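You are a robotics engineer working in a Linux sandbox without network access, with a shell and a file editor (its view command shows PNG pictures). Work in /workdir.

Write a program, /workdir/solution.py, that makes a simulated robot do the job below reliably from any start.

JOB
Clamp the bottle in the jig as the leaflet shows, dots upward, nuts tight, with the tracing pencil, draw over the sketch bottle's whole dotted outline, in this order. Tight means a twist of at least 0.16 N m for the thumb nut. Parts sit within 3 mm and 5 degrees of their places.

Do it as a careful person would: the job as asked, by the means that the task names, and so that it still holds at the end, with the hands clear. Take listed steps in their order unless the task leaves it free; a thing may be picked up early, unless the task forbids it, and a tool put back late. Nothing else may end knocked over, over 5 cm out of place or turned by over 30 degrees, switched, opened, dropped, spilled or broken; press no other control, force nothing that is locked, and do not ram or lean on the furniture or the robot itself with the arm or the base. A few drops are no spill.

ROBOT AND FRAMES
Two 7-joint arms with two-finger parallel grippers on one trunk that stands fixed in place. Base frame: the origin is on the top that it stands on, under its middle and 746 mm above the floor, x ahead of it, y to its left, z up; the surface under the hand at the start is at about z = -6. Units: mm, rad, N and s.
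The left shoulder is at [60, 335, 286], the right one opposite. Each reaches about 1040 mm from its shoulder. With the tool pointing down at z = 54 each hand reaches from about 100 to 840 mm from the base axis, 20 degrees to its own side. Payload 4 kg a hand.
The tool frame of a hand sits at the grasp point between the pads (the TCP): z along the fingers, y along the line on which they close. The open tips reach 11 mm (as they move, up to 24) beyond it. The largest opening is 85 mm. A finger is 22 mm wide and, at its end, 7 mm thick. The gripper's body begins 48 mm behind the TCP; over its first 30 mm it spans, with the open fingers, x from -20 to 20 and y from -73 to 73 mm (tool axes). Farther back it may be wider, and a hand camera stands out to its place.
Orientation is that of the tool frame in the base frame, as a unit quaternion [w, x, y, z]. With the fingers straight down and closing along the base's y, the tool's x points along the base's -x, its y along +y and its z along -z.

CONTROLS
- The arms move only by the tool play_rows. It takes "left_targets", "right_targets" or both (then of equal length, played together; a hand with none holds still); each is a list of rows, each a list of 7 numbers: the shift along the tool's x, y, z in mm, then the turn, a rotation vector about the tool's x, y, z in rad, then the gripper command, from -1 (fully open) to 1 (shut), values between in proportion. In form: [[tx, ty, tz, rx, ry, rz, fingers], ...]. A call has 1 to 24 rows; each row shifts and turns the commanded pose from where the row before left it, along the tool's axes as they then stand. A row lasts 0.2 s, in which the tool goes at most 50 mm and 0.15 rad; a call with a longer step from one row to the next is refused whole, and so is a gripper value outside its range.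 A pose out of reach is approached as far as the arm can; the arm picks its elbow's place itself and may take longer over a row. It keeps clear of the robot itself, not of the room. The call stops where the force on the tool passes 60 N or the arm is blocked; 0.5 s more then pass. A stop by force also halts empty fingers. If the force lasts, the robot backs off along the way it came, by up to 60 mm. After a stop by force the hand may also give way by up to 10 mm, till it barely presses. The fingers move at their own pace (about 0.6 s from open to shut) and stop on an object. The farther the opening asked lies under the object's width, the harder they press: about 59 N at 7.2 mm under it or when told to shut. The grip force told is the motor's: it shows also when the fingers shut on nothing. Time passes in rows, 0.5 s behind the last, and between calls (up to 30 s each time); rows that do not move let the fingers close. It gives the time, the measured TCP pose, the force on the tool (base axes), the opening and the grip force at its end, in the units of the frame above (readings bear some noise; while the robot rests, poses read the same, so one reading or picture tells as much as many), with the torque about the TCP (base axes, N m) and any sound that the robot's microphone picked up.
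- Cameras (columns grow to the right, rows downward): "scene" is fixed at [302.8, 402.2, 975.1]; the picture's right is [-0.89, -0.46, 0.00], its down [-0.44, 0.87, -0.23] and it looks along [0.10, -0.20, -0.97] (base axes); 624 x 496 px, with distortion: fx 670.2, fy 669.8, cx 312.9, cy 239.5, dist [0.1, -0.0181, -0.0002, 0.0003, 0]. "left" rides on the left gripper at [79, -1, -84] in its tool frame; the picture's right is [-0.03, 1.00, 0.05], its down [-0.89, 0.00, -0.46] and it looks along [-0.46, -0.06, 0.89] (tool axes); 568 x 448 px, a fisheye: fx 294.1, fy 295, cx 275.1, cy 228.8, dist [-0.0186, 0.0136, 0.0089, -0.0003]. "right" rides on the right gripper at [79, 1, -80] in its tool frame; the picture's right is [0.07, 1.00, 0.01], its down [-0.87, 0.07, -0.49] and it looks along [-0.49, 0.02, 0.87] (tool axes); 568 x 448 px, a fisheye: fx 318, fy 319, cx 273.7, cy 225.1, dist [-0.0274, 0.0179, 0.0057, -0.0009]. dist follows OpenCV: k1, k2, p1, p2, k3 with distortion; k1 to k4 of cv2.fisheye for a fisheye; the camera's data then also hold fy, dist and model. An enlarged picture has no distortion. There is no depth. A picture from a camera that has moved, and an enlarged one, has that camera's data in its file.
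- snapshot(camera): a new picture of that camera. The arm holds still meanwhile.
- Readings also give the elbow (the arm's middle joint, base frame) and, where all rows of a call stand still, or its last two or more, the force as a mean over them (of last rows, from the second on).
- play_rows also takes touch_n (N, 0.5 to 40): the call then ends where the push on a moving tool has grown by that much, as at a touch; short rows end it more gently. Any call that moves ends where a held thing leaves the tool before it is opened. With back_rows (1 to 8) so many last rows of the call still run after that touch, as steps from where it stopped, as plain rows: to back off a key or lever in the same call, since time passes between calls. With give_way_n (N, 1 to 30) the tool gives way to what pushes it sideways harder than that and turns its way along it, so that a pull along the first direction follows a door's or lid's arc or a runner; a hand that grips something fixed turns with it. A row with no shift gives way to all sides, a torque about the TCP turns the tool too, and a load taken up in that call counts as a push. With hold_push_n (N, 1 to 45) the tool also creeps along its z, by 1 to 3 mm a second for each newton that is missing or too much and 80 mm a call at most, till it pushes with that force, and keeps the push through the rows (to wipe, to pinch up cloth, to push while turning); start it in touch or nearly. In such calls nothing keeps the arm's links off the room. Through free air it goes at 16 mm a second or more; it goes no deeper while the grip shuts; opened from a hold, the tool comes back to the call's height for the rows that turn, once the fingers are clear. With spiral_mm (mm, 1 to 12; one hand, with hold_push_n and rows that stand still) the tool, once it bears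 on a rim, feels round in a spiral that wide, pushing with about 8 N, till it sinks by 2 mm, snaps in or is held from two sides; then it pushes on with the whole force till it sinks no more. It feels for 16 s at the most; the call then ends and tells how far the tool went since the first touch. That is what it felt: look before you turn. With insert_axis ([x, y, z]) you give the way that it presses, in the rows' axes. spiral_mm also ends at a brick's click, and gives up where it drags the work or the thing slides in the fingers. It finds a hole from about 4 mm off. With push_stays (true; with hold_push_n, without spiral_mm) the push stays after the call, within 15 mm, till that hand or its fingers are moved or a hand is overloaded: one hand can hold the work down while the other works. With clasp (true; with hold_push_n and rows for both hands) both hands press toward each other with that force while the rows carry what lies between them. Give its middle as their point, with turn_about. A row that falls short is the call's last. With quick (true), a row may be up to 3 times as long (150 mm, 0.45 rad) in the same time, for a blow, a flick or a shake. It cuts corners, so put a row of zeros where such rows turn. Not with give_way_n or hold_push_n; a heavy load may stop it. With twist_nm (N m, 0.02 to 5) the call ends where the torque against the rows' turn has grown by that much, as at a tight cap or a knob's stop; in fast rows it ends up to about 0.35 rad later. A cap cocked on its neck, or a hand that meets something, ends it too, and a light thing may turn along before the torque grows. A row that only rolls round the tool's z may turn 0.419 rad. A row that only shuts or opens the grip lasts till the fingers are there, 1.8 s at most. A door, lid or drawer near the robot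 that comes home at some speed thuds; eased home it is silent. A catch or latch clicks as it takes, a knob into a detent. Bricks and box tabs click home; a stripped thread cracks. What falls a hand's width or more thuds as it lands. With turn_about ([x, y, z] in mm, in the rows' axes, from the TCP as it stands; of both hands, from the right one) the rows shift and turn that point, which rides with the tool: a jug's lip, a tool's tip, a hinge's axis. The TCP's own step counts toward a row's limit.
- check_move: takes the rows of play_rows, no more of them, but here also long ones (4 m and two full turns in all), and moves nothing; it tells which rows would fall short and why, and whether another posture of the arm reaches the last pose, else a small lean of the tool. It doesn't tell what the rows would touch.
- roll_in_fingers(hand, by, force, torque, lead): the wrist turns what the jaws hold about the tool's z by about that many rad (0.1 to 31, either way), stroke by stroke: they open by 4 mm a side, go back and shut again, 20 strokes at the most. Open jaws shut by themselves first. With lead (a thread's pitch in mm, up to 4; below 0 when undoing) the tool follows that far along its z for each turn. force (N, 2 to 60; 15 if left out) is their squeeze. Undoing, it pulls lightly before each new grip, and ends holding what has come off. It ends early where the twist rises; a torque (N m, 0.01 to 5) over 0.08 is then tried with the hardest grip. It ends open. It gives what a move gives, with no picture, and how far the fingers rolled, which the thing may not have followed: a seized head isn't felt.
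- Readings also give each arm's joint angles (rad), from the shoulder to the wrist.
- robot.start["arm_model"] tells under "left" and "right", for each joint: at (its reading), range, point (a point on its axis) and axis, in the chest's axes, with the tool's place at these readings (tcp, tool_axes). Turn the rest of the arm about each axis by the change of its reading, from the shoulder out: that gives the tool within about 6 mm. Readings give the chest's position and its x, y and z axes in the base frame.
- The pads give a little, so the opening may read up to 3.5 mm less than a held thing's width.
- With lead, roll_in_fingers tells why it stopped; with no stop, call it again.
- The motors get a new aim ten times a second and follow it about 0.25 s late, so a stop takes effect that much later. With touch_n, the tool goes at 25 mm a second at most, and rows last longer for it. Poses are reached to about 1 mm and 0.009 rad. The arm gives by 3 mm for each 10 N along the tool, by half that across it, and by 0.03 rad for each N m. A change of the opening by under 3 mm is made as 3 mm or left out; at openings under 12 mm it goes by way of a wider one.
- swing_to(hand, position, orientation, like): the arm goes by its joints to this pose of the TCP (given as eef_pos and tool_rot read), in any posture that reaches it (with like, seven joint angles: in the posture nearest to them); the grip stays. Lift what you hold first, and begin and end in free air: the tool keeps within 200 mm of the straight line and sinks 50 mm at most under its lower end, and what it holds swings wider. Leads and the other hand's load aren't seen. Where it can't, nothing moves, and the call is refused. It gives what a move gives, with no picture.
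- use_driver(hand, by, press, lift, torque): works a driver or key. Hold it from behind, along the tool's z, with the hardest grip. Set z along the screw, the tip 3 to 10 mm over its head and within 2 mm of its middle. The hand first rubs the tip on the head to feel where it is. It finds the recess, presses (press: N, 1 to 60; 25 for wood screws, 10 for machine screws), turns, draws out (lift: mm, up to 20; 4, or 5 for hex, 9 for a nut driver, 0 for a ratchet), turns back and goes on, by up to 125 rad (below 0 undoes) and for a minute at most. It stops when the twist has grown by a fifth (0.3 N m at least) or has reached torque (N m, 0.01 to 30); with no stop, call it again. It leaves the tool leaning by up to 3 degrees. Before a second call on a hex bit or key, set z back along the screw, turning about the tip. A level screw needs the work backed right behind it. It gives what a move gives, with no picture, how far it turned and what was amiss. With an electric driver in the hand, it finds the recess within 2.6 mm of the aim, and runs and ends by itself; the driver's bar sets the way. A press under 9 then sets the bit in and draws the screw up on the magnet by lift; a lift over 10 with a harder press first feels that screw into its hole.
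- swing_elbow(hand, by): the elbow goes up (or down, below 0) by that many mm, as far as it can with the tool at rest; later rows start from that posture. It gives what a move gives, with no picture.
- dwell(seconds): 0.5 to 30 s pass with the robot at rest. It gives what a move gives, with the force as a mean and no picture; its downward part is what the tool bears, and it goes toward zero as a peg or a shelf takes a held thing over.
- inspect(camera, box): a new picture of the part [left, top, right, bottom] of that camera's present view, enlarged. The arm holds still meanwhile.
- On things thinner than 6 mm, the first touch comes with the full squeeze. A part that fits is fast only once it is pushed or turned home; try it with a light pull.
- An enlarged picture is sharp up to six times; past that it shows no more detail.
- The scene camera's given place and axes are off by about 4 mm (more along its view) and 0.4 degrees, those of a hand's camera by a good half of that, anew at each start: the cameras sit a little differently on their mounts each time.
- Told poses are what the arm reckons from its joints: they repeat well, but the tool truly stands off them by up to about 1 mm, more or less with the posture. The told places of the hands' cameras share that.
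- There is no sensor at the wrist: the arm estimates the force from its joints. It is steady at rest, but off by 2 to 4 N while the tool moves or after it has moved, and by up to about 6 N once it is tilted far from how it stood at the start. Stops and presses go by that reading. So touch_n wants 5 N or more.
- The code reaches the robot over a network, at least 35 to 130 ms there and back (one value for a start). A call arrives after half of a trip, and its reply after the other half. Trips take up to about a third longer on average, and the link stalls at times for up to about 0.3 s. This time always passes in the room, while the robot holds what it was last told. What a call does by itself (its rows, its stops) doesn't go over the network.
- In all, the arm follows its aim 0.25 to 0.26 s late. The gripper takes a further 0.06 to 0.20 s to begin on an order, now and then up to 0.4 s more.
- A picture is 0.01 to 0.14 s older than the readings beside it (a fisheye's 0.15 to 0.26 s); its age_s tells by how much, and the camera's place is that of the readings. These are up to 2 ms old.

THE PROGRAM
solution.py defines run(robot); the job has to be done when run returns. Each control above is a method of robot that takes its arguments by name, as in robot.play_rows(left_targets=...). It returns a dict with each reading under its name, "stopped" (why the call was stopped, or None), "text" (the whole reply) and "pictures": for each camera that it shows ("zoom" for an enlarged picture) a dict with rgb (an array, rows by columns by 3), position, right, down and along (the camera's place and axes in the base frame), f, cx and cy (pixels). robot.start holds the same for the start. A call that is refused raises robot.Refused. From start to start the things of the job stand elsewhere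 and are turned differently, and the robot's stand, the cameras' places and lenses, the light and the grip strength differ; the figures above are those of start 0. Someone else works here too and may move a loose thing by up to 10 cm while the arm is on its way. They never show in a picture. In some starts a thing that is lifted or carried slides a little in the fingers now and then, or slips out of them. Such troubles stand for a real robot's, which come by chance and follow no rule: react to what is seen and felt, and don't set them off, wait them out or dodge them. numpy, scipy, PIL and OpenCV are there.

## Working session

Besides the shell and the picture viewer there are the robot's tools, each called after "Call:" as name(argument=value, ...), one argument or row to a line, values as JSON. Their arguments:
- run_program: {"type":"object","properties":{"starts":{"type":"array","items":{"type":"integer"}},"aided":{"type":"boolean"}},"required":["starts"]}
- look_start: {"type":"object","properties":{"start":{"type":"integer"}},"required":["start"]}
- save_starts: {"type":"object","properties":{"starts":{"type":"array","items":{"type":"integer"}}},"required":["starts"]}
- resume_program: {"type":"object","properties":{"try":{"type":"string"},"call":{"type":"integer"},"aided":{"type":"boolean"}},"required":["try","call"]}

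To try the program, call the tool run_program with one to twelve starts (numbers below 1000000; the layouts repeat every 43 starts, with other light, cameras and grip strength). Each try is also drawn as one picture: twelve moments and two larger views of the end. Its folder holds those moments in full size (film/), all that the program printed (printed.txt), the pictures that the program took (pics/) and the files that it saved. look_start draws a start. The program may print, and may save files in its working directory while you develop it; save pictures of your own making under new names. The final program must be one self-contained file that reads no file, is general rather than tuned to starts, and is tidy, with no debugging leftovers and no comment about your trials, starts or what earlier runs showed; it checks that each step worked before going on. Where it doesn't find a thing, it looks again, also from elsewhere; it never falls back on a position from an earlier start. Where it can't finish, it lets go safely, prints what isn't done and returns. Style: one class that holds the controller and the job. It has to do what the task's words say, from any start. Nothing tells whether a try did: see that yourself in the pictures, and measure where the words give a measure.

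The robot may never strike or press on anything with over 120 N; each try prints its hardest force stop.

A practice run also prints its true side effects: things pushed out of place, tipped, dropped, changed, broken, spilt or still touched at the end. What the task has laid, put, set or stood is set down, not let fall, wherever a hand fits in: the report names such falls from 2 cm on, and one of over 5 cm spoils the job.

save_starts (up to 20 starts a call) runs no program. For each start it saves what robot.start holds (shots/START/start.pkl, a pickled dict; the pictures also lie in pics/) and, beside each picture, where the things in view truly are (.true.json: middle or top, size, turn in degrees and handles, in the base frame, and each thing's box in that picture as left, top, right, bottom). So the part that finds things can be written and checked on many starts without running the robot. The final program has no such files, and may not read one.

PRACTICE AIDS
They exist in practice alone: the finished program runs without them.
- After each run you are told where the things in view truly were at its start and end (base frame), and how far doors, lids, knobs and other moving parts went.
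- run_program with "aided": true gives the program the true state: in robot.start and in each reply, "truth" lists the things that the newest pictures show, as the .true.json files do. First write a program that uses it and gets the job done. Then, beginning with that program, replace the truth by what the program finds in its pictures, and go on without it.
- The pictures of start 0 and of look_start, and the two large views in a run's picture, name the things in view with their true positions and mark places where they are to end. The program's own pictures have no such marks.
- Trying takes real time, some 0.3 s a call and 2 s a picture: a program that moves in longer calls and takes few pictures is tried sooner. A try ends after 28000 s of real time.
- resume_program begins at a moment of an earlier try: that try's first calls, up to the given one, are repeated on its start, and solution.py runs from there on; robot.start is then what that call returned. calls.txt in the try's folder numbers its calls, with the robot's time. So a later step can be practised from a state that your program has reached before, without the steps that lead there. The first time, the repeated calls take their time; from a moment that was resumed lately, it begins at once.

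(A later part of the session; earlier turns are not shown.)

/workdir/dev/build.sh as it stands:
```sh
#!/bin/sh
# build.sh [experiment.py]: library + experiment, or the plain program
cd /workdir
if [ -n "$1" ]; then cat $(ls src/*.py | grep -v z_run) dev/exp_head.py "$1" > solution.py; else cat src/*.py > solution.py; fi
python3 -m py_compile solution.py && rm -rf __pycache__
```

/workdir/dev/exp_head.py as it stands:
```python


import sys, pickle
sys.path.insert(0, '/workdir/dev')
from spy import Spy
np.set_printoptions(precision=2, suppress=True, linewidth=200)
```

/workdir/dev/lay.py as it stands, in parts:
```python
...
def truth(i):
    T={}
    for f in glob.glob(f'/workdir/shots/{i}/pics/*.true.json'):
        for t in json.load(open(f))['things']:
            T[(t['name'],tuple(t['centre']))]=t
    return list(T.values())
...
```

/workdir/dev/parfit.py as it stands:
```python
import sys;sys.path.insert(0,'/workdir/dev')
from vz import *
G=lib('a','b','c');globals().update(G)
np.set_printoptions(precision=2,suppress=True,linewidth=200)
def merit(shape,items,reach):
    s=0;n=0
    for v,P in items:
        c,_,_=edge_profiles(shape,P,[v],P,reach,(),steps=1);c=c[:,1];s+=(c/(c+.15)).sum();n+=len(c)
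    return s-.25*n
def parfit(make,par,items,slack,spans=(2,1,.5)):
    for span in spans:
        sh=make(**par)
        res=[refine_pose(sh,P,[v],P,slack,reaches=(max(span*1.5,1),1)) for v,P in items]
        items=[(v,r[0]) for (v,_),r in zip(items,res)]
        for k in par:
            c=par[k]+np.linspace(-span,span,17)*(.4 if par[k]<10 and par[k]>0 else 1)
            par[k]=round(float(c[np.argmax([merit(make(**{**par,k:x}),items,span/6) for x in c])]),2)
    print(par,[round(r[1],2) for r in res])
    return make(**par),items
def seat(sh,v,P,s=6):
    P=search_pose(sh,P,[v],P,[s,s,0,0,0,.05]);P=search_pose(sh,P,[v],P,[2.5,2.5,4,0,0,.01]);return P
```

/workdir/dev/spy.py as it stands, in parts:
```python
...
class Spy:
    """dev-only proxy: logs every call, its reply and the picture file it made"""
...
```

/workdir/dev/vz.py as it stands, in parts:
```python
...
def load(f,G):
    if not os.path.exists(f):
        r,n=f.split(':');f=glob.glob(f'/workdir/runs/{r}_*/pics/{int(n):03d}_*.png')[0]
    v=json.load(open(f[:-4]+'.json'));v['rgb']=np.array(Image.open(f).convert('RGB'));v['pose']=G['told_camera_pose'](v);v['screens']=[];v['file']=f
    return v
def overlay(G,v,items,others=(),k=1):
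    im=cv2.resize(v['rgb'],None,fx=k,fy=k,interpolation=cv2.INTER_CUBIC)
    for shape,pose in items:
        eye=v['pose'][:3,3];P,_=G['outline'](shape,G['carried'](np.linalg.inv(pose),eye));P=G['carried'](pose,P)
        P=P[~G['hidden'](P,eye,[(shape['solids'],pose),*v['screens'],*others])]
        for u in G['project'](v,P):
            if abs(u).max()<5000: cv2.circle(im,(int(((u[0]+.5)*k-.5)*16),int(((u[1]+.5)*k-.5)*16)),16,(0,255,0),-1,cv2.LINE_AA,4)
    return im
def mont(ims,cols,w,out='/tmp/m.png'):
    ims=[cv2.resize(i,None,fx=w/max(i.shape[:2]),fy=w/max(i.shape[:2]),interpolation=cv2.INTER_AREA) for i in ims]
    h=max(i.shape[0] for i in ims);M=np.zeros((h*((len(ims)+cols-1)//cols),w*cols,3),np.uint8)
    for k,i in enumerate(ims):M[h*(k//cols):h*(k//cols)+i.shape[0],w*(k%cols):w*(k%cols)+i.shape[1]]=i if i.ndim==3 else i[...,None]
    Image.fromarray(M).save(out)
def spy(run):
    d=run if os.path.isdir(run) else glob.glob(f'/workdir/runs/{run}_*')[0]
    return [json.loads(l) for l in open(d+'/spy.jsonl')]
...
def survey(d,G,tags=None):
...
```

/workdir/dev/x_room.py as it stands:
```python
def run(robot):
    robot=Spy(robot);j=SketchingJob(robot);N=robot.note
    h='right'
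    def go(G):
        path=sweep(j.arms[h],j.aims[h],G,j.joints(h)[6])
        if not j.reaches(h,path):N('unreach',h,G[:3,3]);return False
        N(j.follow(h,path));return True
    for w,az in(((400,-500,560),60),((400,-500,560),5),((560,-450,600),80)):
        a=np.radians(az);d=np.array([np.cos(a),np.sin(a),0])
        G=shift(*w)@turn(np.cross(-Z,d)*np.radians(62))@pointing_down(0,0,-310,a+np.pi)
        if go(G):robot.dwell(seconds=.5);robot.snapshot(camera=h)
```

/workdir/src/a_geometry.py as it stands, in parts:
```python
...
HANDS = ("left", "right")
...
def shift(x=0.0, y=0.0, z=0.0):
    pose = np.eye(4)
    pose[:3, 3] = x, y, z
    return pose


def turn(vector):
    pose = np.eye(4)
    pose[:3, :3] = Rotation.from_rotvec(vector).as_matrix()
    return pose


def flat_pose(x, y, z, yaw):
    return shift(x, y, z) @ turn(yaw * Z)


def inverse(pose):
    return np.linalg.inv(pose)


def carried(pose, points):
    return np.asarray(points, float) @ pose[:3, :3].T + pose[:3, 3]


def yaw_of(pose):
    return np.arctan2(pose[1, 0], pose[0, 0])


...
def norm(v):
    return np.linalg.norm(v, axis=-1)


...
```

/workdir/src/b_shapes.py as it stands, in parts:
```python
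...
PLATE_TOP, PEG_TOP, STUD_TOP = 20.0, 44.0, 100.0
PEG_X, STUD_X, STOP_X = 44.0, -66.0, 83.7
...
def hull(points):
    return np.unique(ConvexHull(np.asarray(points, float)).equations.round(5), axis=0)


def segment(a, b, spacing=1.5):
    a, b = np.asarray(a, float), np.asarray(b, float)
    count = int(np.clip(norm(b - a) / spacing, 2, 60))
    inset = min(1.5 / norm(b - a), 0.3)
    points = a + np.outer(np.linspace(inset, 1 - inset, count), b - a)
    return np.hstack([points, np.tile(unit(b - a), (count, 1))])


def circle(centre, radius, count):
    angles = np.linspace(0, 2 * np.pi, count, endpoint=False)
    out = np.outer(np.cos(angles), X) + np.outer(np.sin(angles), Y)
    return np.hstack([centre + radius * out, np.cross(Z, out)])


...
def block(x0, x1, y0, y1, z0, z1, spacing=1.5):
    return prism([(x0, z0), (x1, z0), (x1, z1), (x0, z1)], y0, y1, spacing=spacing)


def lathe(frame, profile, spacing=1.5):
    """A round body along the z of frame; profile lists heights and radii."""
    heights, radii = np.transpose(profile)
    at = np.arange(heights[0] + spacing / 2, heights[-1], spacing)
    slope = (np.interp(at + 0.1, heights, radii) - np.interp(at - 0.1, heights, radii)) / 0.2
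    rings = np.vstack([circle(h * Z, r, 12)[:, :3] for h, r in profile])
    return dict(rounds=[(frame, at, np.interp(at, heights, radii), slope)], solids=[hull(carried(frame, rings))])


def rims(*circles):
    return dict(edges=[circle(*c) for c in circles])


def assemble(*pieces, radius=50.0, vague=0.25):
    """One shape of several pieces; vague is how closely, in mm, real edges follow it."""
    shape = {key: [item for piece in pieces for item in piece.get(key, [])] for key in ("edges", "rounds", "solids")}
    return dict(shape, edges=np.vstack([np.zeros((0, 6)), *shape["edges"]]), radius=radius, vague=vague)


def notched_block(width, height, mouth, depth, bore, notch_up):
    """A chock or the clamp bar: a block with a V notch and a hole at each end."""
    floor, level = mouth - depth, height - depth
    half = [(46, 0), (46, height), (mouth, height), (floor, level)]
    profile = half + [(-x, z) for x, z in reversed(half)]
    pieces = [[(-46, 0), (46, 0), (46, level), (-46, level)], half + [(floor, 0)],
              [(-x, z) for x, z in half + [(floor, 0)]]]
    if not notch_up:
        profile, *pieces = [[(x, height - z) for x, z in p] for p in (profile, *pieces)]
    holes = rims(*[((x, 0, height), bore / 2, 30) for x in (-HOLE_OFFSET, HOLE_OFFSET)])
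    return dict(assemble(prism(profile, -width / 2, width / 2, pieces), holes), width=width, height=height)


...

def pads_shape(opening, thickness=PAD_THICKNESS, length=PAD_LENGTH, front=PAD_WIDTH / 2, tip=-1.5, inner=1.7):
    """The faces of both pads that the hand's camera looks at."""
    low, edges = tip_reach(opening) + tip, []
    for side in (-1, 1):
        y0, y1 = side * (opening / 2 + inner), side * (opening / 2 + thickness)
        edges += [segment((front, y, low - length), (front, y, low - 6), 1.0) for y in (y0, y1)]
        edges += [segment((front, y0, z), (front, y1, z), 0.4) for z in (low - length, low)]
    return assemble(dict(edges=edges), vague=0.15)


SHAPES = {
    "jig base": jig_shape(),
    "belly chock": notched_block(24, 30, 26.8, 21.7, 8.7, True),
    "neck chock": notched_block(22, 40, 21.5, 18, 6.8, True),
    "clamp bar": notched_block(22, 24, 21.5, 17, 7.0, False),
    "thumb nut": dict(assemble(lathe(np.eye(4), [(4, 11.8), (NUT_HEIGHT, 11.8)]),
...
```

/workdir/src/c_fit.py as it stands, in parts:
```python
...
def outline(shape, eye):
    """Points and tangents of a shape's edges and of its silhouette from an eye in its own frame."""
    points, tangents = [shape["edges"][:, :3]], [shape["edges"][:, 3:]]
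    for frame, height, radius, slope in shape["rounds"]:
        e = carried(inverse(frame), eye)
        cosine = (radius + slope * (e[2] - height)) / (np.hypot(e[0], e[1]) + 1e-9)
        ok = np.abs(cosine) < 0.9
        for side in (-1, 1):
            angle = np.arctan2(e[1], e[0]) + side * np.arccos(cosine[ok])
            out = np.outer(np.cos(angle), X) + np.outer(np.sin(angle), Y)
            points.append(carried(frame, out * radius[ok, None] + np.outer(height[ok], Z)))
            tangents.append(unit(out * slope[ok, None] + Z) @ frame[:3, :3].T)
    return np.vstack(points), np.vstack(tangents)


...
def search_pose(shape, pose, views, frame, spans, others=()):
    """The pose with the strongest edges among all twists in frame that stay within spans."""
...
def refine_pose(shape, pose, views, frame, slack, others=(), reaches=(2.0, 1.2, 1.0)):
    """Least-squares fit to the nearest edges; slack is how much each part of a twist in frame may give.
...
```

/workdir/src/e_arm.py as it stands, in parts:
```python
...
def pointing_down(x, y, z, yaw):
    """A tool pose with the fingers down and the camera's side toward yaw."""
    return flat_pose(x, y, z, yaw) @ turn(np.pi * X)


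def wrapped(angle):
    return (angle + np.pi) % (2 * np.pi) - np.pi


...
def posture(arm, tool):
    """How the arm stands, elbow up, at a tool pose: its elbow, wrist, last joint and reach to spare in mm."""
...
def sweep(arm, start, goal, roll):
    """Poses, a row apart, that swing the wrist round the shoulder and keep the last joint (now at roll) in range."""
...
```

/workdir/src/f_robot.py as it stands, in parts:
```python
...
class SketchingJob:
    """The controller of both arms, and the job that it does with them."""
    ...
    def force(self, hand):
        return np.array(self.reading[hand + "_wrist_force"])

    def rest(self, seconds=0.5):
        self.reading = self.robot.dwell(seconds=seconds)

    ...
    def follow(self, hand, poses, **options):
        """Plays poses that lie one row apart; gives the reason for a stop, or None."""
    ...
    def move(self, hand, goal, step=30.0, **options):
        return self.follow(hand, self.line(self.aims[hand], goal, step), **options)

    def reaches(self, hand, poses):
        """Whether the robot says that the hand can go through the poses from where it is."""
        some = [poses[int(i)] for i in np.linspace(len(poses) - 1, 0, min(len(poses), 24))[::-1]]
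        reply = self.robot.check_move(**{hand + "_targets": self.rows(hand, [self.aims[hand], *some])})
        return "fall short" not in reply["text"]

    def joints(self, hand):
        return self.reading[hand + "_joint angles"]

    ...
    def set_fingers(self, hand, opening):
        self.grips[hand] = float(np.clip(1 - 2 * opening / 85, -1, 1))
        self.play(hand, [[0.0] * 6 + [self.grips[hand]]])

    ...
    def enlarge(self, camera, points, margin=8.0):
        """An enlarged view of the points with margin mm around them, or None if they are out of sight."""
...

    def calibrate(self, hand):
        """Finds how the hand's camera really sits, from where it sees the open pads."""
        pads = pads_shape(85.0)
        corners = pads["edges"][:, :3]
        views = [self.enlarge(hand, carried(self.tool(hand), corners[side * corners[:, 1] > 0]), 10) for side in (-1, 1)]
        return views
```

View /tmp/m.png

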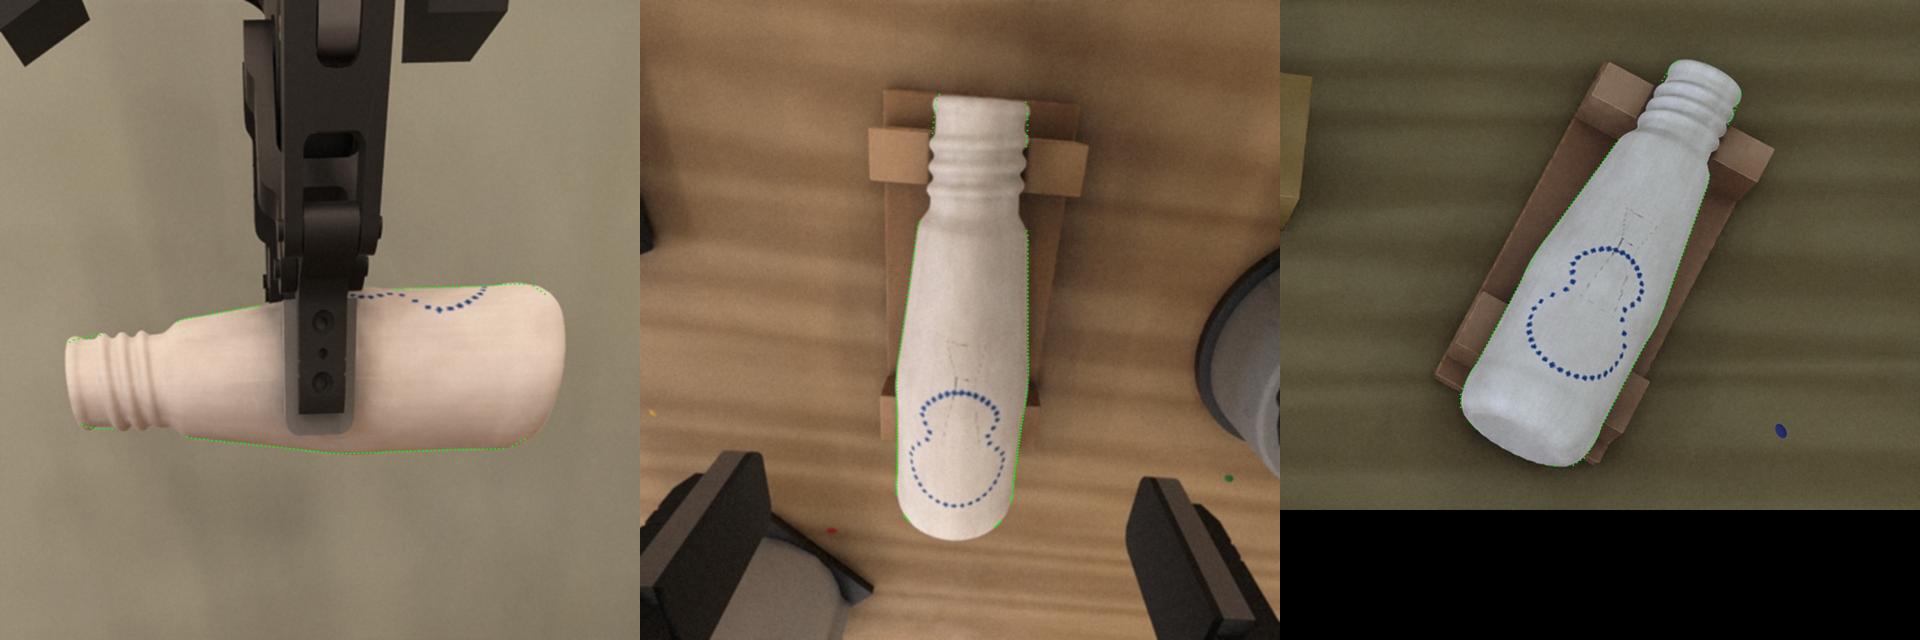

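```bash
cd /workdir; python3 - <<'E'
import re
s=open('src/b_shapes.py').read()
a=s.index('def lathe(');b=s.index('def rims(')
s=s[:a]+'''def lathe(frame, profile, spacing=1.5):
    """A round body along the z of frame; profile lists heights and radii, from bottom to top."""
    heights, radii = np.transpose(profile)
    at = np.arange(heights[0] + spacing / 2, heights[-1], spacing)
    slope = (np.interp(at + 0.1, heights, radii) - np.interp(at - 0.1, heights, radii)) / 0.2
    creases = []
    for below, (height, radius), above in zip(profile, profile[1:], profile[2:]):
        ring = circle(height * Z, radius, max(12, int(2 * np.pi * radius / spacing)))
        out = np.cross(ring[:, 3:], Z)
        normals = [(height - below[0]) * out - (radius - below[1]) * Z, (above[0] - height) * out - (above[1] - radius) * Z]
        creases.append(np.stack([carried(frame, ring[:, :3]), *[v @ frame[:3, :3].T for v in (ring[:, 3:], *normals)]], 1))
    skin = np.vstack([circle(h * Z, r, 12)[:, :3] for h, r in profile])
    return dict(rounds=[(frame, at, np.interp(at, heights, radii), slope)], creases=creases,
                solids=[hull(carried(frame, skin))], skin=[carried(frame, skin)])


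'''+s[b:]
a=s.index('def assemble(');b=s.index('def notched_block(')
s=s[:a]+'''def assemble(*pieces, radius=50.0, vague=0.25):
    """One shape of several pieces; vague is how closely, in mm, real edges follow it."""
    def joined(key):
        return [item for piece in pieces for item in piece.get(key, [])]

    edges = np.vstack([np.zeros((0, 6)), *joined("edges")])
    return dict(edges=edges, creases=np.vstack([np.zeros((0, 4, 3)), *joined("creases")]), rounds=joined("rounds"),
                solids=joined("solids"), skin=np.vstack([edges[::3, :3], *joined("skin")]), radius=radius, vague=vague)


'''+s[b:]
a=s.index('def pads_shape(');b=s.index('SHAPES = {')
s=s[:a]+'''def pads_shape(front=9.7, tip=9.0, length=35.0, inner=44.8, outer=49.95):
    """The light strips on the open pads that the hand's camera looks at."""
    edges = []
    for y0, y1 in ((inner, outer), (-inner, -outer)):
        edges += [segment((front, y, tip - length), (front, y, tip - 6), 1.0) for y in (y0, y1)]
        edges += [segment((front, y0, z), (front, y1, z), 0.4) for z in (tip - length, tip)]
    return assemble(dict(edges=edges), vague=0.15)


BOTTLE_NECK = [(-82.5, 0), (-82.5, 12.9), (-80, 14.2), (-74, 14.7), (-50, 15.6)]
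BOTTLE_BODY = [(-50, 15.6), (-47, 17.4), (-42.5, 18.9), (-5, 23.7), (10, 25.8), (20, 26), (45, 25.8), (68, 26.1),
               (74, 25.8), (79, 23.4), (82.5, 15.5), (82.5, 0)]
PENCIL_DEPTH, BLOCK_HEIGHT = 34.0, 46.0


def bottle_shape(neck=BOTTLE_NECK, body=BOTTLE_BODY):
    """Its frame lies on its axis, with x toward its bottom and z toward the dots."""
    return assemble(*[lathe(turn(np.pi / 2 * Y), part) for part in (neck, body)], radius=85.0, vague=0.4)


def pencil_shape(low=35.0, high=76.0, end=113.0, sleeve=8.5, body=4.0, cone=16.0):
    """Its frame lies at its tip, with z along it."""
    return assemble(lathe(np.eye(4), [(0, 0), (0, 0.5), (cone, body), (low, body)], 1.0),
                    lathe(np.eye(4), [(low, body), (low, sleeve), (high, sleeve), (high, body)], 1.0),
                    lathe(np.eye(4), [(high, body), (end, body), (end, 0)], 1.0), radius=60.0)


'''+s[b:]
s=s.rstrip()[:-1]+'''    "sketch bottle": dict(bottle_shape(), width=51.5),
    "tracing pencil": dict(pencil_shape(), width=17),
    "pencil block": assemble(block(-25, 25, -25, 25, 0, BLOCK_HEIGHT), radius=35.0),
}
'''
open('src/b_shapes.py','w').write(s)
s=open('src/c_fit.py').read()
s=s.replace('''    points, tangents = [shape["edges"][:, :3]], [shape["edges"][:, 3:]]
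''','''    creases = shape["creases"]
    creases = creases[((eye - creases[:, :1]) * creases[:, 2:]).sum(-1).prod(1) < 0]
    points, tangents = [shape["edges"][:, :3], creases[:, 0]], [shape["edges"][:, 3:], creases[:, 1]]
''').replace('np.abs(cosine) < 0.9','np.abs(cosine) < 0.98')
open('src/c_fit.py','w').write(s)
s=open('src/f_robot.py').read()
a=s.index('    def calibrate(')
s=s[:a]+'''    def calibrate(self, hand):
        """Finds how the hand's camera really sits, from where it sees the open pads; tells whether it could."""
        pads = pads_shape()
        halves = [pads["skin"][side * pads["skin"][:, 1] > 0] for side in (-1, 1)]
        views = [dict(self.enlarge(hand, carried(self.tool(hand), half), 11), screens=[]) for half in halves]
        tool = views[0]["tool"]
        frame = tool @ shift(10, 0, -8) @ turn(-0.6 * Y)
        seen = search_pose(pads, tool, views, frame, [7, 7, 12, 0, 0, 0])
        seen = search_pose(pads, seen, views, frame, [2, 2, 3, 0, 0, 0])
        seen, support = refine_pose(pads, seen, views, frame, [5, 5, 5, 0.005, 0.001, 0.005], reaches=(1.2, 0.8, 0.6))
        if support > 0.8:
            self.mounts[hand] = inverse(seen) @ tool @ self.mounts[hand]
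        return support > 0.8
'''
open('src/f_robot.py','w').write(s)
E
cat >> dev/exp_head.py <<'E'
import lay
def layout_of(start):
    tr=start['truth']
    def key(t):return (t['name'],round(t['centre'][0]),round(t['centre'][1]))
    def score(i):
        T=lay.truth(i);return sum(any(t['name']==u['name'] and abs(np.subtract(t['centre'][:2],u['centre'][:2])).max()<3 for u in T) for t in tr)
    return max(range(43),key=score)
def true_pose(t):
    x,y,z=t['centre'];a=np.radians(t['yaw']);n=t['name'];f=t['foot_top_z'][0]
    if n=='sketch bottle':return flat_pose(x,y,z,a-np.pi/2)
    if n in('belly chock','neck chock','clamp bar'):return flat_pose(x,y,f,a+np.pi/2)
    return flat_pose(x,y,f,a)
E
cat > dev/x_multi.py <<'E'
def run(robot):
    robot=Spy(robot);j=SketchingJob(robot);N=robot.note;out=[]
    T={t['name']:true_pose(t) for t in lay.truth(layout_of(robot.start))}
    def keep(tag,v):
        if v is not None:out.append((tag,{k:x for k,x in v.items() if k not in('rgb','screens')}))
    def go(h,G):
        if abs(posture(j.arms[h],G)['roll'])>2.9 or posture(j.arms[h],G)['spare']<10:return False
        path=sweep(j.arms[h],j.aims[h],G,j.joints(h)[6])
        if not j.reaches(h,path):N('unreach',h,G[:3,3]);return False
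        s=j.follow(h,path);j.rest();return not s
    for h in HANDS:N(j.calibrate(h),(inverse(j.arms[h]['mount'])@j.mounts[h])[:3,3])
    home={h:j.aims[h] for h in HANDS}
    for name in('jig base','sketch bottle','tracing pencil'):
        P=T[name];z0=T['jig base'][2,3]
        h=min(HANDS,key=lambda h:abs(norm(P[:2,3]-j.arms[h]['shoulder'][:2])-400))
        for k in range(4):
            a=yaw_of(P)+k*np.pi/2
            if go(h,pointing_down(*P[:2,3],z0+{'j':170,'s':130,'t':160}[name[0]],a)):
                keep(name,j.enlarge(h,carried(P,SHAPES[name]['skin']),25 if name[0]=='t' else 8))
                if name[0]=='j':
                    for x,z in((PEG_X,PEG_TOP),(STUD_X,STUD_TOP)):
                        keep('pins',j.enlarge(h,carried(P,[(x,y,zz) for y in(-37,37) for zz in(20,z)])))
        if name[0]=='j':
            j.set_fingers(h,0);G=j.aims[h].copy();G[2,3]=z0+55;j.move(h,G);j.rest();f0=j.force(h)
            j.move(h,shift(z=-25)@G,1,touch_n=8);j.rest();N('touch',j.tool(h)[2,3],j.force(h)-f0,'z0',z0)
            j.move(h,shift(z=150)@G);j.set_fingers(h,85)
        j.move(h,shift(z=70)@j.aims[h]);go(h,home[h])
    pickle.dump(out,open('views.pkl','wb'))
E
dev/build.sh dev/x_multi.py; python3 - <<'E'
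import sys,pickle;sys.path.insert(0,'/workdir/dev')
from lay import *
for i in(1,2,3,4,7,8,9,20,21,23,26,34):
    s=pickle.load(open(f'/workdir/shots/{i}/start.pkl','rb'))
    print(i,np.round(s['left_eef_pos']),np.round(s['right_eef_pos']),[(t['name'][:8],t['centre'][:2]) for t in truth(i) if t['name'] in('jig base','sketch bottle','tracing pencil')])
E
```

```text
1 [365.  90. 341.] [ 447. -309.  308.] [('jig base', [183.0, -44.0]), ('sketch b', [291.0, -334.0]), ('tracing ', [330.0, -190.0])]
2 [447. 105. 250.] [ 411. -356.  273.] [('jig base', [181.0, -77.0]), ('sketch b', [246.0, -376.0]), ('tracing ', [385.0, -206.0])]
3 [452. -88. 255.] [ 419. -500.  320.] [('jig base', [269.0, -247.0]), ('sketch b', [164.0, -559.0]), ('tracing ', [234.0, -416.0])]
4 [375. -35. 274.] [ 414. -628.  276.] [('jig base', [300.0, -229.0]), ('sketch b', [543.0, -465.0]), ('tracing ', [458.0, -319.0])]
7 [538. -74. 304.] [ 466. -512.  249.] [('jig base', [272.0, -250.0]), ('sketch b', [289.0, -584.0]), ('tracing ', [319.0, -395.0])]
8 [369. -74. 329.] [ 444. -479.  259.] [('jig base', [379.0, -269.0]), ('sketch b', [504.0, -538.0]), ('tracing ', [507.0, -354.0])]
9 [445. 117. 318.] [ 561. -397.  248.] [('jig base', [187.0, -13.0]), ('sketch b', [394.0, -334.0]), ('tracing ', [471.0, -154.0])]
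20 [456.  59. 255.] [ 370. -273.  348.] [('jig base', [209.0, -133.0]), ('sketch b', [246.0, -363.0]), ('tracing ', [355.0, -281.0])]
21 [367.  82. 343.] [ 478. -258.  328.] [('jig base', [206.0, -18.0]), ('sketch b', [227.0, -328.0]), ('tracing ', [392.0, -170.0])]
23 [399. 229. 328.] [364. -94. 338.] [('jig base', [180.0, -137.0]), ('sketch b', [349.0, -325.0]), ('tracing ', [316.0, -148.0])]
26 [544.   3. 318.] [ 425. -558.  284.] [('jig base', [201.0, -157.0]), ('sketch b', [216.0, -393.0]), ('tracing ', [409.0, -337.0])]
34 [373. -49. 268.] [ 429. -618.  274.] [('jig base', [243.0, -177.0]), ('sketch b', [210.0, -442.0]), ('tracing ', [336.0, -401.0])]
```

```bash
cd /workdir; python3 - <<'E'
s=open('dev/x_multi.py').read()
s=s.replace("h=min(HANDS,key=lambda h:abs(norm(P[:2,3]-j.arms[h]['shoulder'][:2])-400))","h='right'").replace("    home=","    go('left',pointing_down(370,400,330,1.5))\n    home=")
open('dev/x_multi.py','w').write(s)
E
dev/build.sh dev/x_multi.py
```

```text
(no output)
```

Call:
run_program(
  starts=[20,23,34],
  aided=true,
)

```text
start 20: the program ran to its end; ended at 69 s after 60 calls; force stops 0; side effects: none; picture: runs/015_start20/film.png
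truly, at the start (base frame, mm): jig base middle [209.0, -133.0, 46.0], turned 180.0 degrees; belly chock middle [187.0, -267.0, 11.0], turned 139.0 degrees; neck chock middle [298.0, 172.0, 16.0], turned 78.0 degrees; sketch bottle middle [246.0, -363.0, 34.0], turned -95.0 degrees; clamp bar middle [133.0, 15.0, 8.0], turned -88.0 degrees; thumb nut middle [235.0, 57.0, 3.0], turned 36.0 degrees; thumb nut middle [328.0, 66.0, 3.0], turned -160.0 degrees; tracing pencil middle [355.0, -281.0, 64.0], turned 28.0 degrees; sketching leaflet middle [520.0, -31.0, 125.0], turned -80.0 degrees; pencil block middle [355.0, -281.0, 19.0], turned -111.0 degrees; bottle rest middle [255.0, -364.0, 13.0], turned 175.0 degrees
truly, at the end (base frame, mm): jig base middle [209.0, -133.0, 46.0], turned 180.0 degrees; belly chock middle [187.0, -267.0, 11.0], turned 139.0 degrees; neck chock middle [298.0, 172.0, 16.0], turned 78.0 degrees; sketch bottle middle [246.0, -363.0, 34.0], turned -95.0 degrees; clamp bar middle [133.0, 15.0, 8.0], turned -88.0 degrees; thumb nut middle [235.0, 57.0, 3.0], turned 36.0 degrees; thumb nut middle [328.0, 66.0, 3.0], turned -160.0 degrees; tracing pencil middle [355.0, -281.0, 64.0], turned 28.0 degrees; pencil block middle [355.0, -281.0, 19.0], turned -111.0 degrees; bottle rest middle [255.0, -364.0, 13.0], turned 175.0 degrees; sketching leaflet middle [520.0, -31.0, 125.0], turned -80.0 degrees; acrylic tub middle [674.0, -451.0, 31.0], turned -119.0 degrees; art brush middle [555.0, -653.0, 115.0], turned -72.0 degrees; art brush middle [547.0, -662.0, 117.0], turned -69.0 degrees; sketching brush holder middle [539.0, -642.0, 68.0], turned -166.0 degrees

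start 23: the program ran to its end; ended at 106 s after 83 calls; force stops 0; side effects: none; picture: runs/015_start23/film.png
truly, at the start (base frame, mm): jig base middle [180.0, -137.0, 44.0], turned -93.0 degrees; belly chock middle [269.0, 95.0, 9.0], turned -100.0 degrees; neck chock middle [78.0, 156.0, 14.0], turned -169.0 degrees; sketch bottle middle [349.0, -325.0, 33.0], turned -96.0 degrees; clamp bar middle [216.0, 309.0, 6.0], turned 11.0 degrees; thumb nut middle [314.0, -6.0, 1.0], turned -76.0 degrees; thumb nut middle [230.0, 185.0, 1.0], turned 30.0 degrees; tracing pencil middle [316.0, -148.0, 62.0], turned 67.0 degrees; sketching leaflet middle [531.0, 14.0, 133.0], turned -93.0 degrees; pencil block middle [316.0, -148.0, 17.0], turned -59.0 degrees; bottle rest middle [358.0, -326.0, 11.0], turned 174.0 degrees
truly, at the end (base frame, mm): jig base middle [180.0, -137.0, 44.0], turned -93.0 degrees; belly chock middle [269.0, 95.0, 9.0], turned -100.0 degrees; neck chock middle [78.0, 156.0, 14.0], turned -169.0 degrees; sketch bottle middle [349.0, -325.0, 33.0], turned -96.0 degrees; clamp bar middle [216.0, 309.0, 6.0], turned 11.0 degrees; thumb nut middle [314.0, -6.0, 1.0], turned -76.0 degrees; thumb nut middle [230.0, 185.0, 1.0], turned 30.0 degrees; tracing pencil middle [316.0, -148.0, 62.0], turned 67.0 degrees; sketching leaflet middle [531.0, 14.0, 133.0], turned -93.0 degrees; pencil block middle [316.0, -148.0, 17.0], turned -59.0 degrees; bottle rest middle [358.0, -326.0, 11.0], turned 174.0 degrees

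start 34: the program ran to its end; ended at 84 s after 65 calls; force stops 0; side effects: none; picture: runs/015_start34/film.png
truly, at the start (base frame, mm): jig base middle [243.0, -177.0, 47.0], turned -86.0 degrees; belly chock middle [108.0, -154.0, 12.0], turned -180.0 degrees; neck chock middle [370.0, -217.0, 17.0], turned 152.0 degrees; sketch bottle middle [210.0, -442.0, 35.0], turned -57.0 degrees; clamp bar middle [352.0, 96.0, 9.0], turned -96.0 degrees; thumb nut middle [379.0, -125.0, 4.0], turned 106.0 degrees; thumb nut middle [293.0, -22.0, 4.0], turned -111.0 degrees; tracing pencil middle [336.0, -401.0, 65.0], turned 172.0 degrees; sketching leaflet middle [576.0, -106.0, 137.0], turned -91.0 degrees; art brush middle [571.0, -820.0, 121.0], turned -135.0 degrees; art brush middle [581.0, -826.0, 121.0], turned -103.0 degrees; art brush middle [604.0, -812.0, 119.0], turned -58.0 degrees; art brush middle [598.0, -823.0, 121.0], turned -55.0 degrees; sketching brush holder middle [585.0, -805.0, 70.0], turned -153.0 degrees; pencil block middle [336.0, -401.0, 20.0], turned -64.0 degrees; acrylic tub middle [701.0, -553.0, 32.0], turned -54.0 degrees
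truly, at the end (base frame, mm): jig base middle [243.0, -177.0, 47.0], turned -86.0 degrees; belly chock middle [108.0, -154.0, 12.0], turned -180.0 degrees; neck chock middle [370.0, -217.0, 17.0], turned 152.0 degrees; sketch bottle middle [210.0, -442.0, 35.0], turned -57.0 degrees; clamp bar middle [352.0, 96.0, 9.0], turned -96.0 degrees; thumb nut middle [379.0, -125.0, 4.0], turned 106.0 degrees; thumb nut middle [293.0, -22.0, 4.0], turned -111.0 degrees; tracing pencil middle [336.0, -401.0, 65.0], turned 172.0 degrees; art brush middle [571.0, -820.0, 121.0], turned -135.0 degrees; art brush middle [581.0, -826.0, 121.0], turned -103.0 degrees; art brush middle [604.0, -812.0, 119.0], turned -58.0 degrees; art brush middle [598.0, -823.0, 121.0], turned -55.0 degrees; sketching brush holder middle [585.0, -805.0, 70.0], turned -153.0 degrees; pencil block middle [336.0, -401.0, 20.0], turned -64.0 degrees; acrylic tub middle [701.0, -553.0, 32.0], turned -54.0 degrees; acrylic tub middle [703.0, -680.0, 32.0], turned -156.0 degrees
```

```bash
cd /workdir; cat >> dev/parfit.py <<'E'
import lay
exec(open('/workdir/dev/exp_head.py').read().split('import lay')[1])
def true_poses(i):return {t['name']:true_pose(t) for t in lay.truth(i%43)}
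E
cat > /tmp/s.py <<'E'
import sys;sys.path.insert(0,'dev')
from parfit import *
ims=[]
for i in(20,23,34):
    d=f'runs/015_start{i}';T=true_poses(i);print([e['note'] for e in spy(d) if 'note' in e])
    V=survey(d,G);sh=SHAPES['jig base'];P0=T['jig base']
    for k,v in enumerate(V):
        if v['tag']!='jig base':continue
        P,s=refine_pose(sh,seat(sh,v,P0,3),[v],P0,[3,3,3,0,0,.03])
        pins=[]
        for w in V[k+1:k+3]:
            Q,s2=refine_pose(sh,P,[w],P,[1,1,0,0,0,.01],reaches=(1,.8));pins+=[(inverse(P)@Q)[:2,3],round(s2,2)]
        print(i,'cam %4.0f'%np.degrees(wrapped(yaw_of(v['tool'])-yaw_of(P0))),(inverse(P0)@P)[:3,3],'%.2f s %.2f'%(np.degrees(yaw_of(P)),s),*pins)
        if i==23 and len(ims)<6:ims+=[overlay(G,w,[(sh,P)],k=2) for w in V[k:k+3]]
mont(ims,3,640)
E
python3 /tmp/s.py
```

```text
['True [ 0.27 -1.11  2.54]', 'True [ 0.27 -2.56  2.24]', 'touch 74.0 [-0.1  0.9 -1.4] z0 -4.0']Traceback (most recent call last):
  File "/tmp/s.py", line 13, in <module>
    print(i,'cam %4.0f'%np.degrees(wrapped(yaw_of(v['tool'])-yaw_of(P0))),(inverse(P0)@P)[:3,3],'%.2f s %.2f'%(np.degrees(yaw_of(P)),s),*pins)
                                   ^^^^^^^
NameError: name 'wrapped' is not defined
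```

View /tmp/m.png

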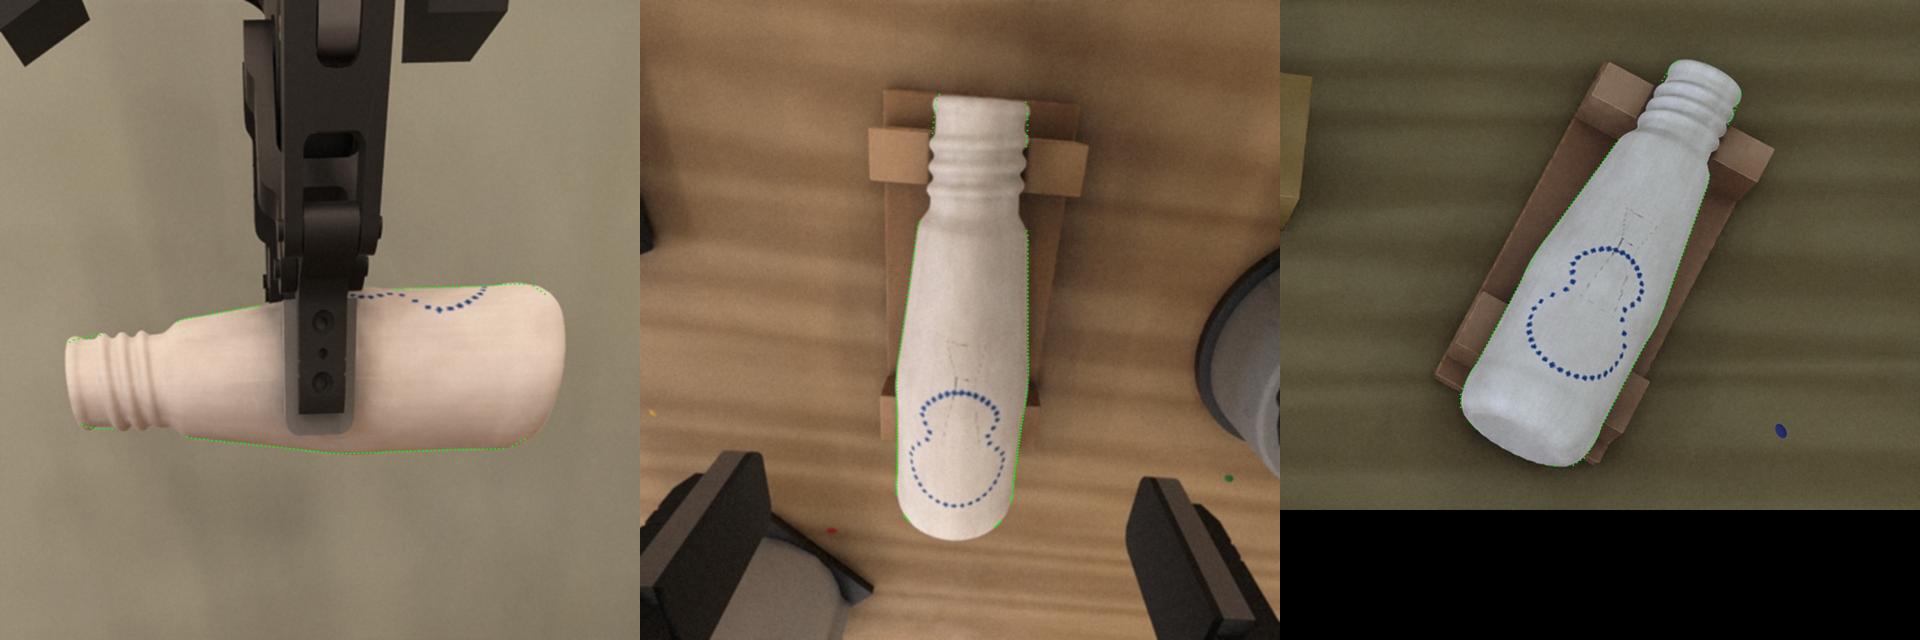

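```bash
cd /workdir; sed -i "s/G=lib('a','b','c')/G=lib('a','b','c','d','e')/" dev/parfit.py; python3 /tmp/s.py; python3 dev/show.py runs/015_start20 27 40 -j| cut -c1-330
```

```text
['True [ 0.27 -1.11  2.54]', 'True [ 0.27 -2.56  2.24]', 'touch 74.0 [-0.1  0.9 -1.4] z0 -4.0']
20 cam   -0 [-1.18  0.72 -1.48] 179.48 s 0.88 [-0.05 -0.17] 1.0 [0.11 0.04] 0.82
20 cam   90 [-0.4  -0.01 -1.24] 179.68 s 0.87 [-0.11  0.05] 0.84 [0.25 0.33] 0.89
20 cam -180 [ 0.95  0.5  -1.79] 179.52 s 0.93 [-0.08  0.14] 0.9 [0.04 0.06] 0.95
20 cam  -90 [-0.45  1.04 -1.31] 179.44 s 0.92 [-0.26 -0.12] 0.84 [ 0.07 -0.13] 0.76
['True [ 0.79  0.99 -3.48]', 'True [ 1.06 -0.72  1.72]', 'touch 38.8 [0.4 0.3 1.8] z0 -6.0']
23 cam    0 [-0.39  0.72 -0.48] -92.52 s 0.84 [-0.07 -0.05] 0.88 [0.59 0.09] 0.87
23 cam   90 [ 0.04  0.12 -1.42] -92.58 s 0.89 [-0.03  0.12] 0.87 [0.09 0.16] 0.92
23 cam  180 [ 0.34  0.05 -1.44] -92.45 s 0.87 [-0.24  0.21] 0.83 [0.12 0.14] 0.73
23 cam  -90 [ 0.14  0.82 -0.62] -92.61 s 0.87 [-0.24 -0.12] 0.79 [-0.02 -0.18] 0.83
['True [-2.32  2.67 -4.24]', 'True [ 1.9   2.24 -2.74]', 'touch 40.2 [-0.4  0.7 -0.2] z0 -3.0']
34 cam   -0 [-0.73 -1.06 -1.73] -86.22 s 0.86 [-0.08 -0.01] 0.87 [ 0.25 -0.01] 0.83
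34 cam   90 [ 0.45 -1.96 -2.21] -86.20 s 0.92 [-0.1   0.18] 0.85 [0.16 0.31] 0.94
34 cam  180 [ 1.35 -1.04 -2.24] -86.24 s 0.90 [-0.22  0.3 ] 0.84 [0.17 0.18] 0.93
34 cam  -90 [ 0.1  -0.02 -2.45] -86.27 s 0.90 [-0.28 -0.03] 0.74 [ 0.07 -0.08] 0.89
28 check_ r  {'every row is in reach': ''}
29 play_r r  t29.6 [208.8,-133.1,165.9] F[-0.8,1.0,-0.3] o85.2/0 q[2.93,-0.87,1.27,2.34,0.87,1.28,-0.56]
30 dwell r seconds=0.5 t30.6 [208.9,-133.2,165.8] F[-0.7,1.0,-0.1] o85.2/0 q[2.93,-0.87,1.27,2.34,0.87,1.28,-0.56]
34 play_r r  t32.1 [208.8,-132.9,166.0] F[-0.9,1.0,-0.5] o0.0/51 q[2.93,-0.87,1.27,2.34,0.87,1.28,-0.56]
35 play_r r  t33.6 [209.7,-133.3,89.2] F[-1.3,-0.1,0.3] o0.0/52 q[3.06,-0.83,1.67,2.47,1.11,0.96,-0.64] {'right hand out of reach, approached as far as the arm can': 'row 3 (row 3: joint 1 at its end (1 is at the shoulder); short by 10.0 mm and 0.0 rad)'}
36 dwell r seconds=0.5 t34.7 [209.7,-133.2,89.2] F[-1.4,-0.1,0.2] o0.0/52 q[3.06,-0.83,1.67,2.47,1.11,0.96,-0.64]
37 play_r r touch_n=8 t40.0 [219.4,-128.5,73.6] F[-1.6,0.8,-1.2] o0.0/52 q[3.06,-0.96,1.64,2.49,1.26,1.04,-0.78]
38 dwell r seconds=0.5 t41.0 [219.6,-128.6,74.0] F[-1.5,0.8,-1.2] o0.0/52 q[3.06,-0.96,1.64,2.49,1.26,1.04,-0.78]
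38 # touch 74.0 [-0.1  0.9 -1.4] z0 -4.0
39 play_r r  t42.6 [208.5,-133.6,201.4] F[-1.1,1.0,-0.5] o0.0/52 q[2.85,-0.81,1.19,2.27,0.76,1.33,-0.46]
40 play_r r  t44.1 [208.6,-133.5,201.5] F[-1.7,1.1,-0.4] o85.2/0 q[2.85,-0.81,1.19,2.27,0.76,1.33,-0.46]
```

```bash
cd /workdir; python3 dev/show.py runs/015_start20 0 70 -j| grep -v -e dwell -e 'every row' | sed 's/F\[[^]]*\]//'| cut -c1-230; python3 - <<'E'
import pickle,glob,numpy as np
Q=np.array([pickle.load(open(f,'rb'))[h+'_joint angles'] for f in glob.glob('/workdir/shots/*/start.pkl') for h in('left','right')]);print(Q.min(0),Q.max(0))
s=pickle.load(open('/workdir/shots/0/start.pkl','rb'));print(s['arm_model']['right']['range'])
E
```

```text
0 start l  t0.0 [455.8,58.7,254.7]  o85.2/0 q[0.38,0.48,-0.35,1.44,0.17,1.26,2.40]
2 # True [ 0.27 -1.11  2.54]
4 # True [ 0.27 -2.56  2.24]
6 play_r l  t5.7 [427.9,316.4,307.5]  o85.2/0 q[0.27,0.15,0.28,1.69,-0.04,1.30,-0.02]
7 play_r l  t8.5 [369.0,399.7,332.0]  o85.2/0 q[0.21,0.01,0.44,1.77,-0.01,1.36,-1.27]
10 play_r r  t11.8 [208.6,-134.2,166.4]  o85.2/0 q[2.77,-0.27,1.69,2.34,0.38,0.80,1.79]
16 play_r r  t18.4 [209.1,-133.5,166.1]  o85.2/0 q[2.88,-0.15,1.91,2.34,0.21,0.76,-1.21]
17 play_r r  t21.2 [209.3,-133.3,165.4]  o85.2/0 q[2.93,-0.13,1.98,2.34,0.18,0.75,-2.65]
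23 play_r r  t25.4 [208.8,-133.4,166.3]  o85.2/0 q[2.77,-0.43,1.55,2.34,0.57,0.89,-1.60]
29 play_r r  t29.6 [208.8,-133.1,165.9]  o85.2/0 q[2.93,-0.87,1.27,2.34,0.87,1.28,-0.56]
34 play_r r  t32.1 [208.8,-132.9,166.0]  o0.0/51 q[2.93,-0.87,1.27,2.34,0.87,1.28,-0.56]
35 play_r r  t33.6 [209.7,-133.3,89.2]  o0.0/52 q[3.06,-0.83,1.67,2.47,1.11,0.96,-0.64] {'right hand out of reach, approached as far as the arm can': 'row 3 (row 3: joint 1 at its end (1 is at the shoulder); short by 10.0 mm and 0
37 play_r r touch_n=8 t40.0 [219.4,-128.5,73.6]  o0.0/52 q[3.06,-0.96,1.64,2.49,1.26,1.04,-0.78]
38 # touch 74.0 [-0.1  0.9 -1.4] z0 -4.0
39 play_r r  t42.6 [208.5,-133.6,201.4]  o0.0/52 q[2.85,-0.81,1.19,2.27,0.76,1.33,-0.46]
40 play_r r  t44.1 [208.6,-133.5,201.5]  o85.2/0 q[2.85,-0.81,1.19,2.27,0.76,1.33,-0.46]
41 play_r r  t45.3 [208.5,-133.6,271.2]  o85.2/0 q[2.78,-0.76,1.02,2.10,0.63,1.51,-0.39]
42 play_r r  t46.4 [208.6,-133.8,340.9]  o85.2/0 q[2.67,-0.66,0.93,1.91,0.51,1.65,-0.24]
44 play_r r  t48.8 [353.9,-281.9,154.6]  o85.2/0 q[2.24,-0.84,1.49,2.23,0.91,1.20,-0.75]
48 play_r r  t53.1 [354.9,-281.2,155.4]  o85.2/0 q[2.36,-1.17,1.23,2.22,1.04,1.58,0.55]
52 play_r r  t59.6 [354.1,-281.5,155.9]  o85.2/0 q[2.29,-0.44,1.89,2.22,0.57,0.86,-1.95]
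53 play_r r  t62.3 [354.0,-281.1,155.3]  o85.2/0 q[2.57,-0.27,2.35,2.22,0.28,0.75,-3.06]
57 play_r r  t66.4 [354.2,-281.3,155.1]  o85.2/0 q[2.29,-0.45,1.88,2.23,0.58,0.86,-1.87]
60 play_r r  t68.7 [354.5,-281.4,226.0]  o85.2/1 q[2.03,-0.34,1.61,2.09,0.40,1.07,-1.70]
[-1.883 -0.714 -1.559  0.49  -0.639  1.175 -2.745] [2.047 0.857 1.613 1.845 0.721 1.904 2.737]
[[-3.05433, 3.05433], [-2.19911, 2.19911], [-3.05433, 3.05433], [0.03491, 2.53073], [-3.05433, 3.05433], [-2.04204, 2.04204], [-3.05433, 3.05433]]
```

```bash
cd /workdir; cat > /tmp/s.py <<'E'
import sys;sys.path.insert(0,'dev')
from parfit import *
def make(px=44.,sx=-66.,ptop=44.,stop=100.,pr=4.,sr=3.,ptaper=2.5,pt=2.8,staper=2.,st=2.):
    pieces=[]
    for y in(-37,37):
        pieces+=[lathe(shift(px,y),[(20,pr),(ptop-ptaper,pr),(ptop,pt),(ptop,0)],.7),lathe(shift(sx,y),[(20,sr),(stop-staper,sr),(stop,st),(stop,0)],1.),rims(((px,y,20),pr,20),((sx,y,20),sr,20))]
    return assemble(*pieces)
ims=[];sh2=make()
for i in(20,23,34):
    d=f'runs/015_start{i}';T=true_poses(i)
    V=survey(d,G);sh=SHAPES['jig base'];P0=T['jig base']
    for k,v in enumerate(V):
        if v['tag']!='jig base':continue
        P,s=refine_pose(sh,seat(sh,v,P0,3),[v],P0,[3,3,3,0,0,.03])
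        Q,s2=refine_pose(sh2,P,V[k+1:k+3],P,[2,2,3,0,0,.01],reaches=(1,1,.8,.6))
        print(i,'cam %4.0f'%np.degrees(wrapped(yaw_of(v['tool'])-yaw_of(P0))),(inverse(P0)@P)[:3,3],(inverse(P0)@Q)[:3,3],'%.2f s %.2f'%(np.degrees(yaw_of(Q)),s2))
        if i==23 and len(ims)<6:ims+=[overlay(G,w,[(sh,Q)],k=2) for w in V[k:k+3]]
mont(ims,3,640)
E
python3 /tmp/s.py
```

```text
20 cam   -0 [-1.18  0.72 -1.48] [-1.12  0.58 -0.93] 179.51 s 0.96
20 cam   90 [-0.4  -0.01 -1.24] [-0.45 -0.07 -1.04] 179.85 s 0.93
20 cam -180 [ 0.95  0.5  -1.79] [ 0.98  0.56 -2.63] 179.69 s 0.89
20 cam  -90 [-0.45  1.04 -1.31] [-0.53  1.22 -1.71] 179.28 s 0.86
23 cam    0 [-0.39  0.72 -0.48] [-0.27  0.68  0.31] -92.50 s 0.98
23 cam   90 [ 0.04  0.12 -1.42] [-0.02  0.18 -0.56] -92.18 s 0.87
23 cam  180 [ 0.34  0.05 -1.44] [ 0.4   0.28 -1.98] -92.62 s 0.73
23 cam  -90 [ 0.14  0.82 -0.62] [ 0.06  0.89 -0.61] -92.82 s 0.89
34 cam   -0 [-0.73 -1.06 -1.73] [-0.5  -1.01 -0.79] -86.23 s 0.95
34 cam   90 [ 0.45 -1.96 -2.21] [ 0.31 -1.88 -1.82] -85.93 s 0.95
34 cam  180 [ 1.35 -1.04 -2.24] [ 1.41 -0.82 -2.66] -86.29 s 0.82
34 cam  -90 [ 0.1  -0.02 -2.45] [-0.05  0.05 -1.93] -86.55 s 0.87
```

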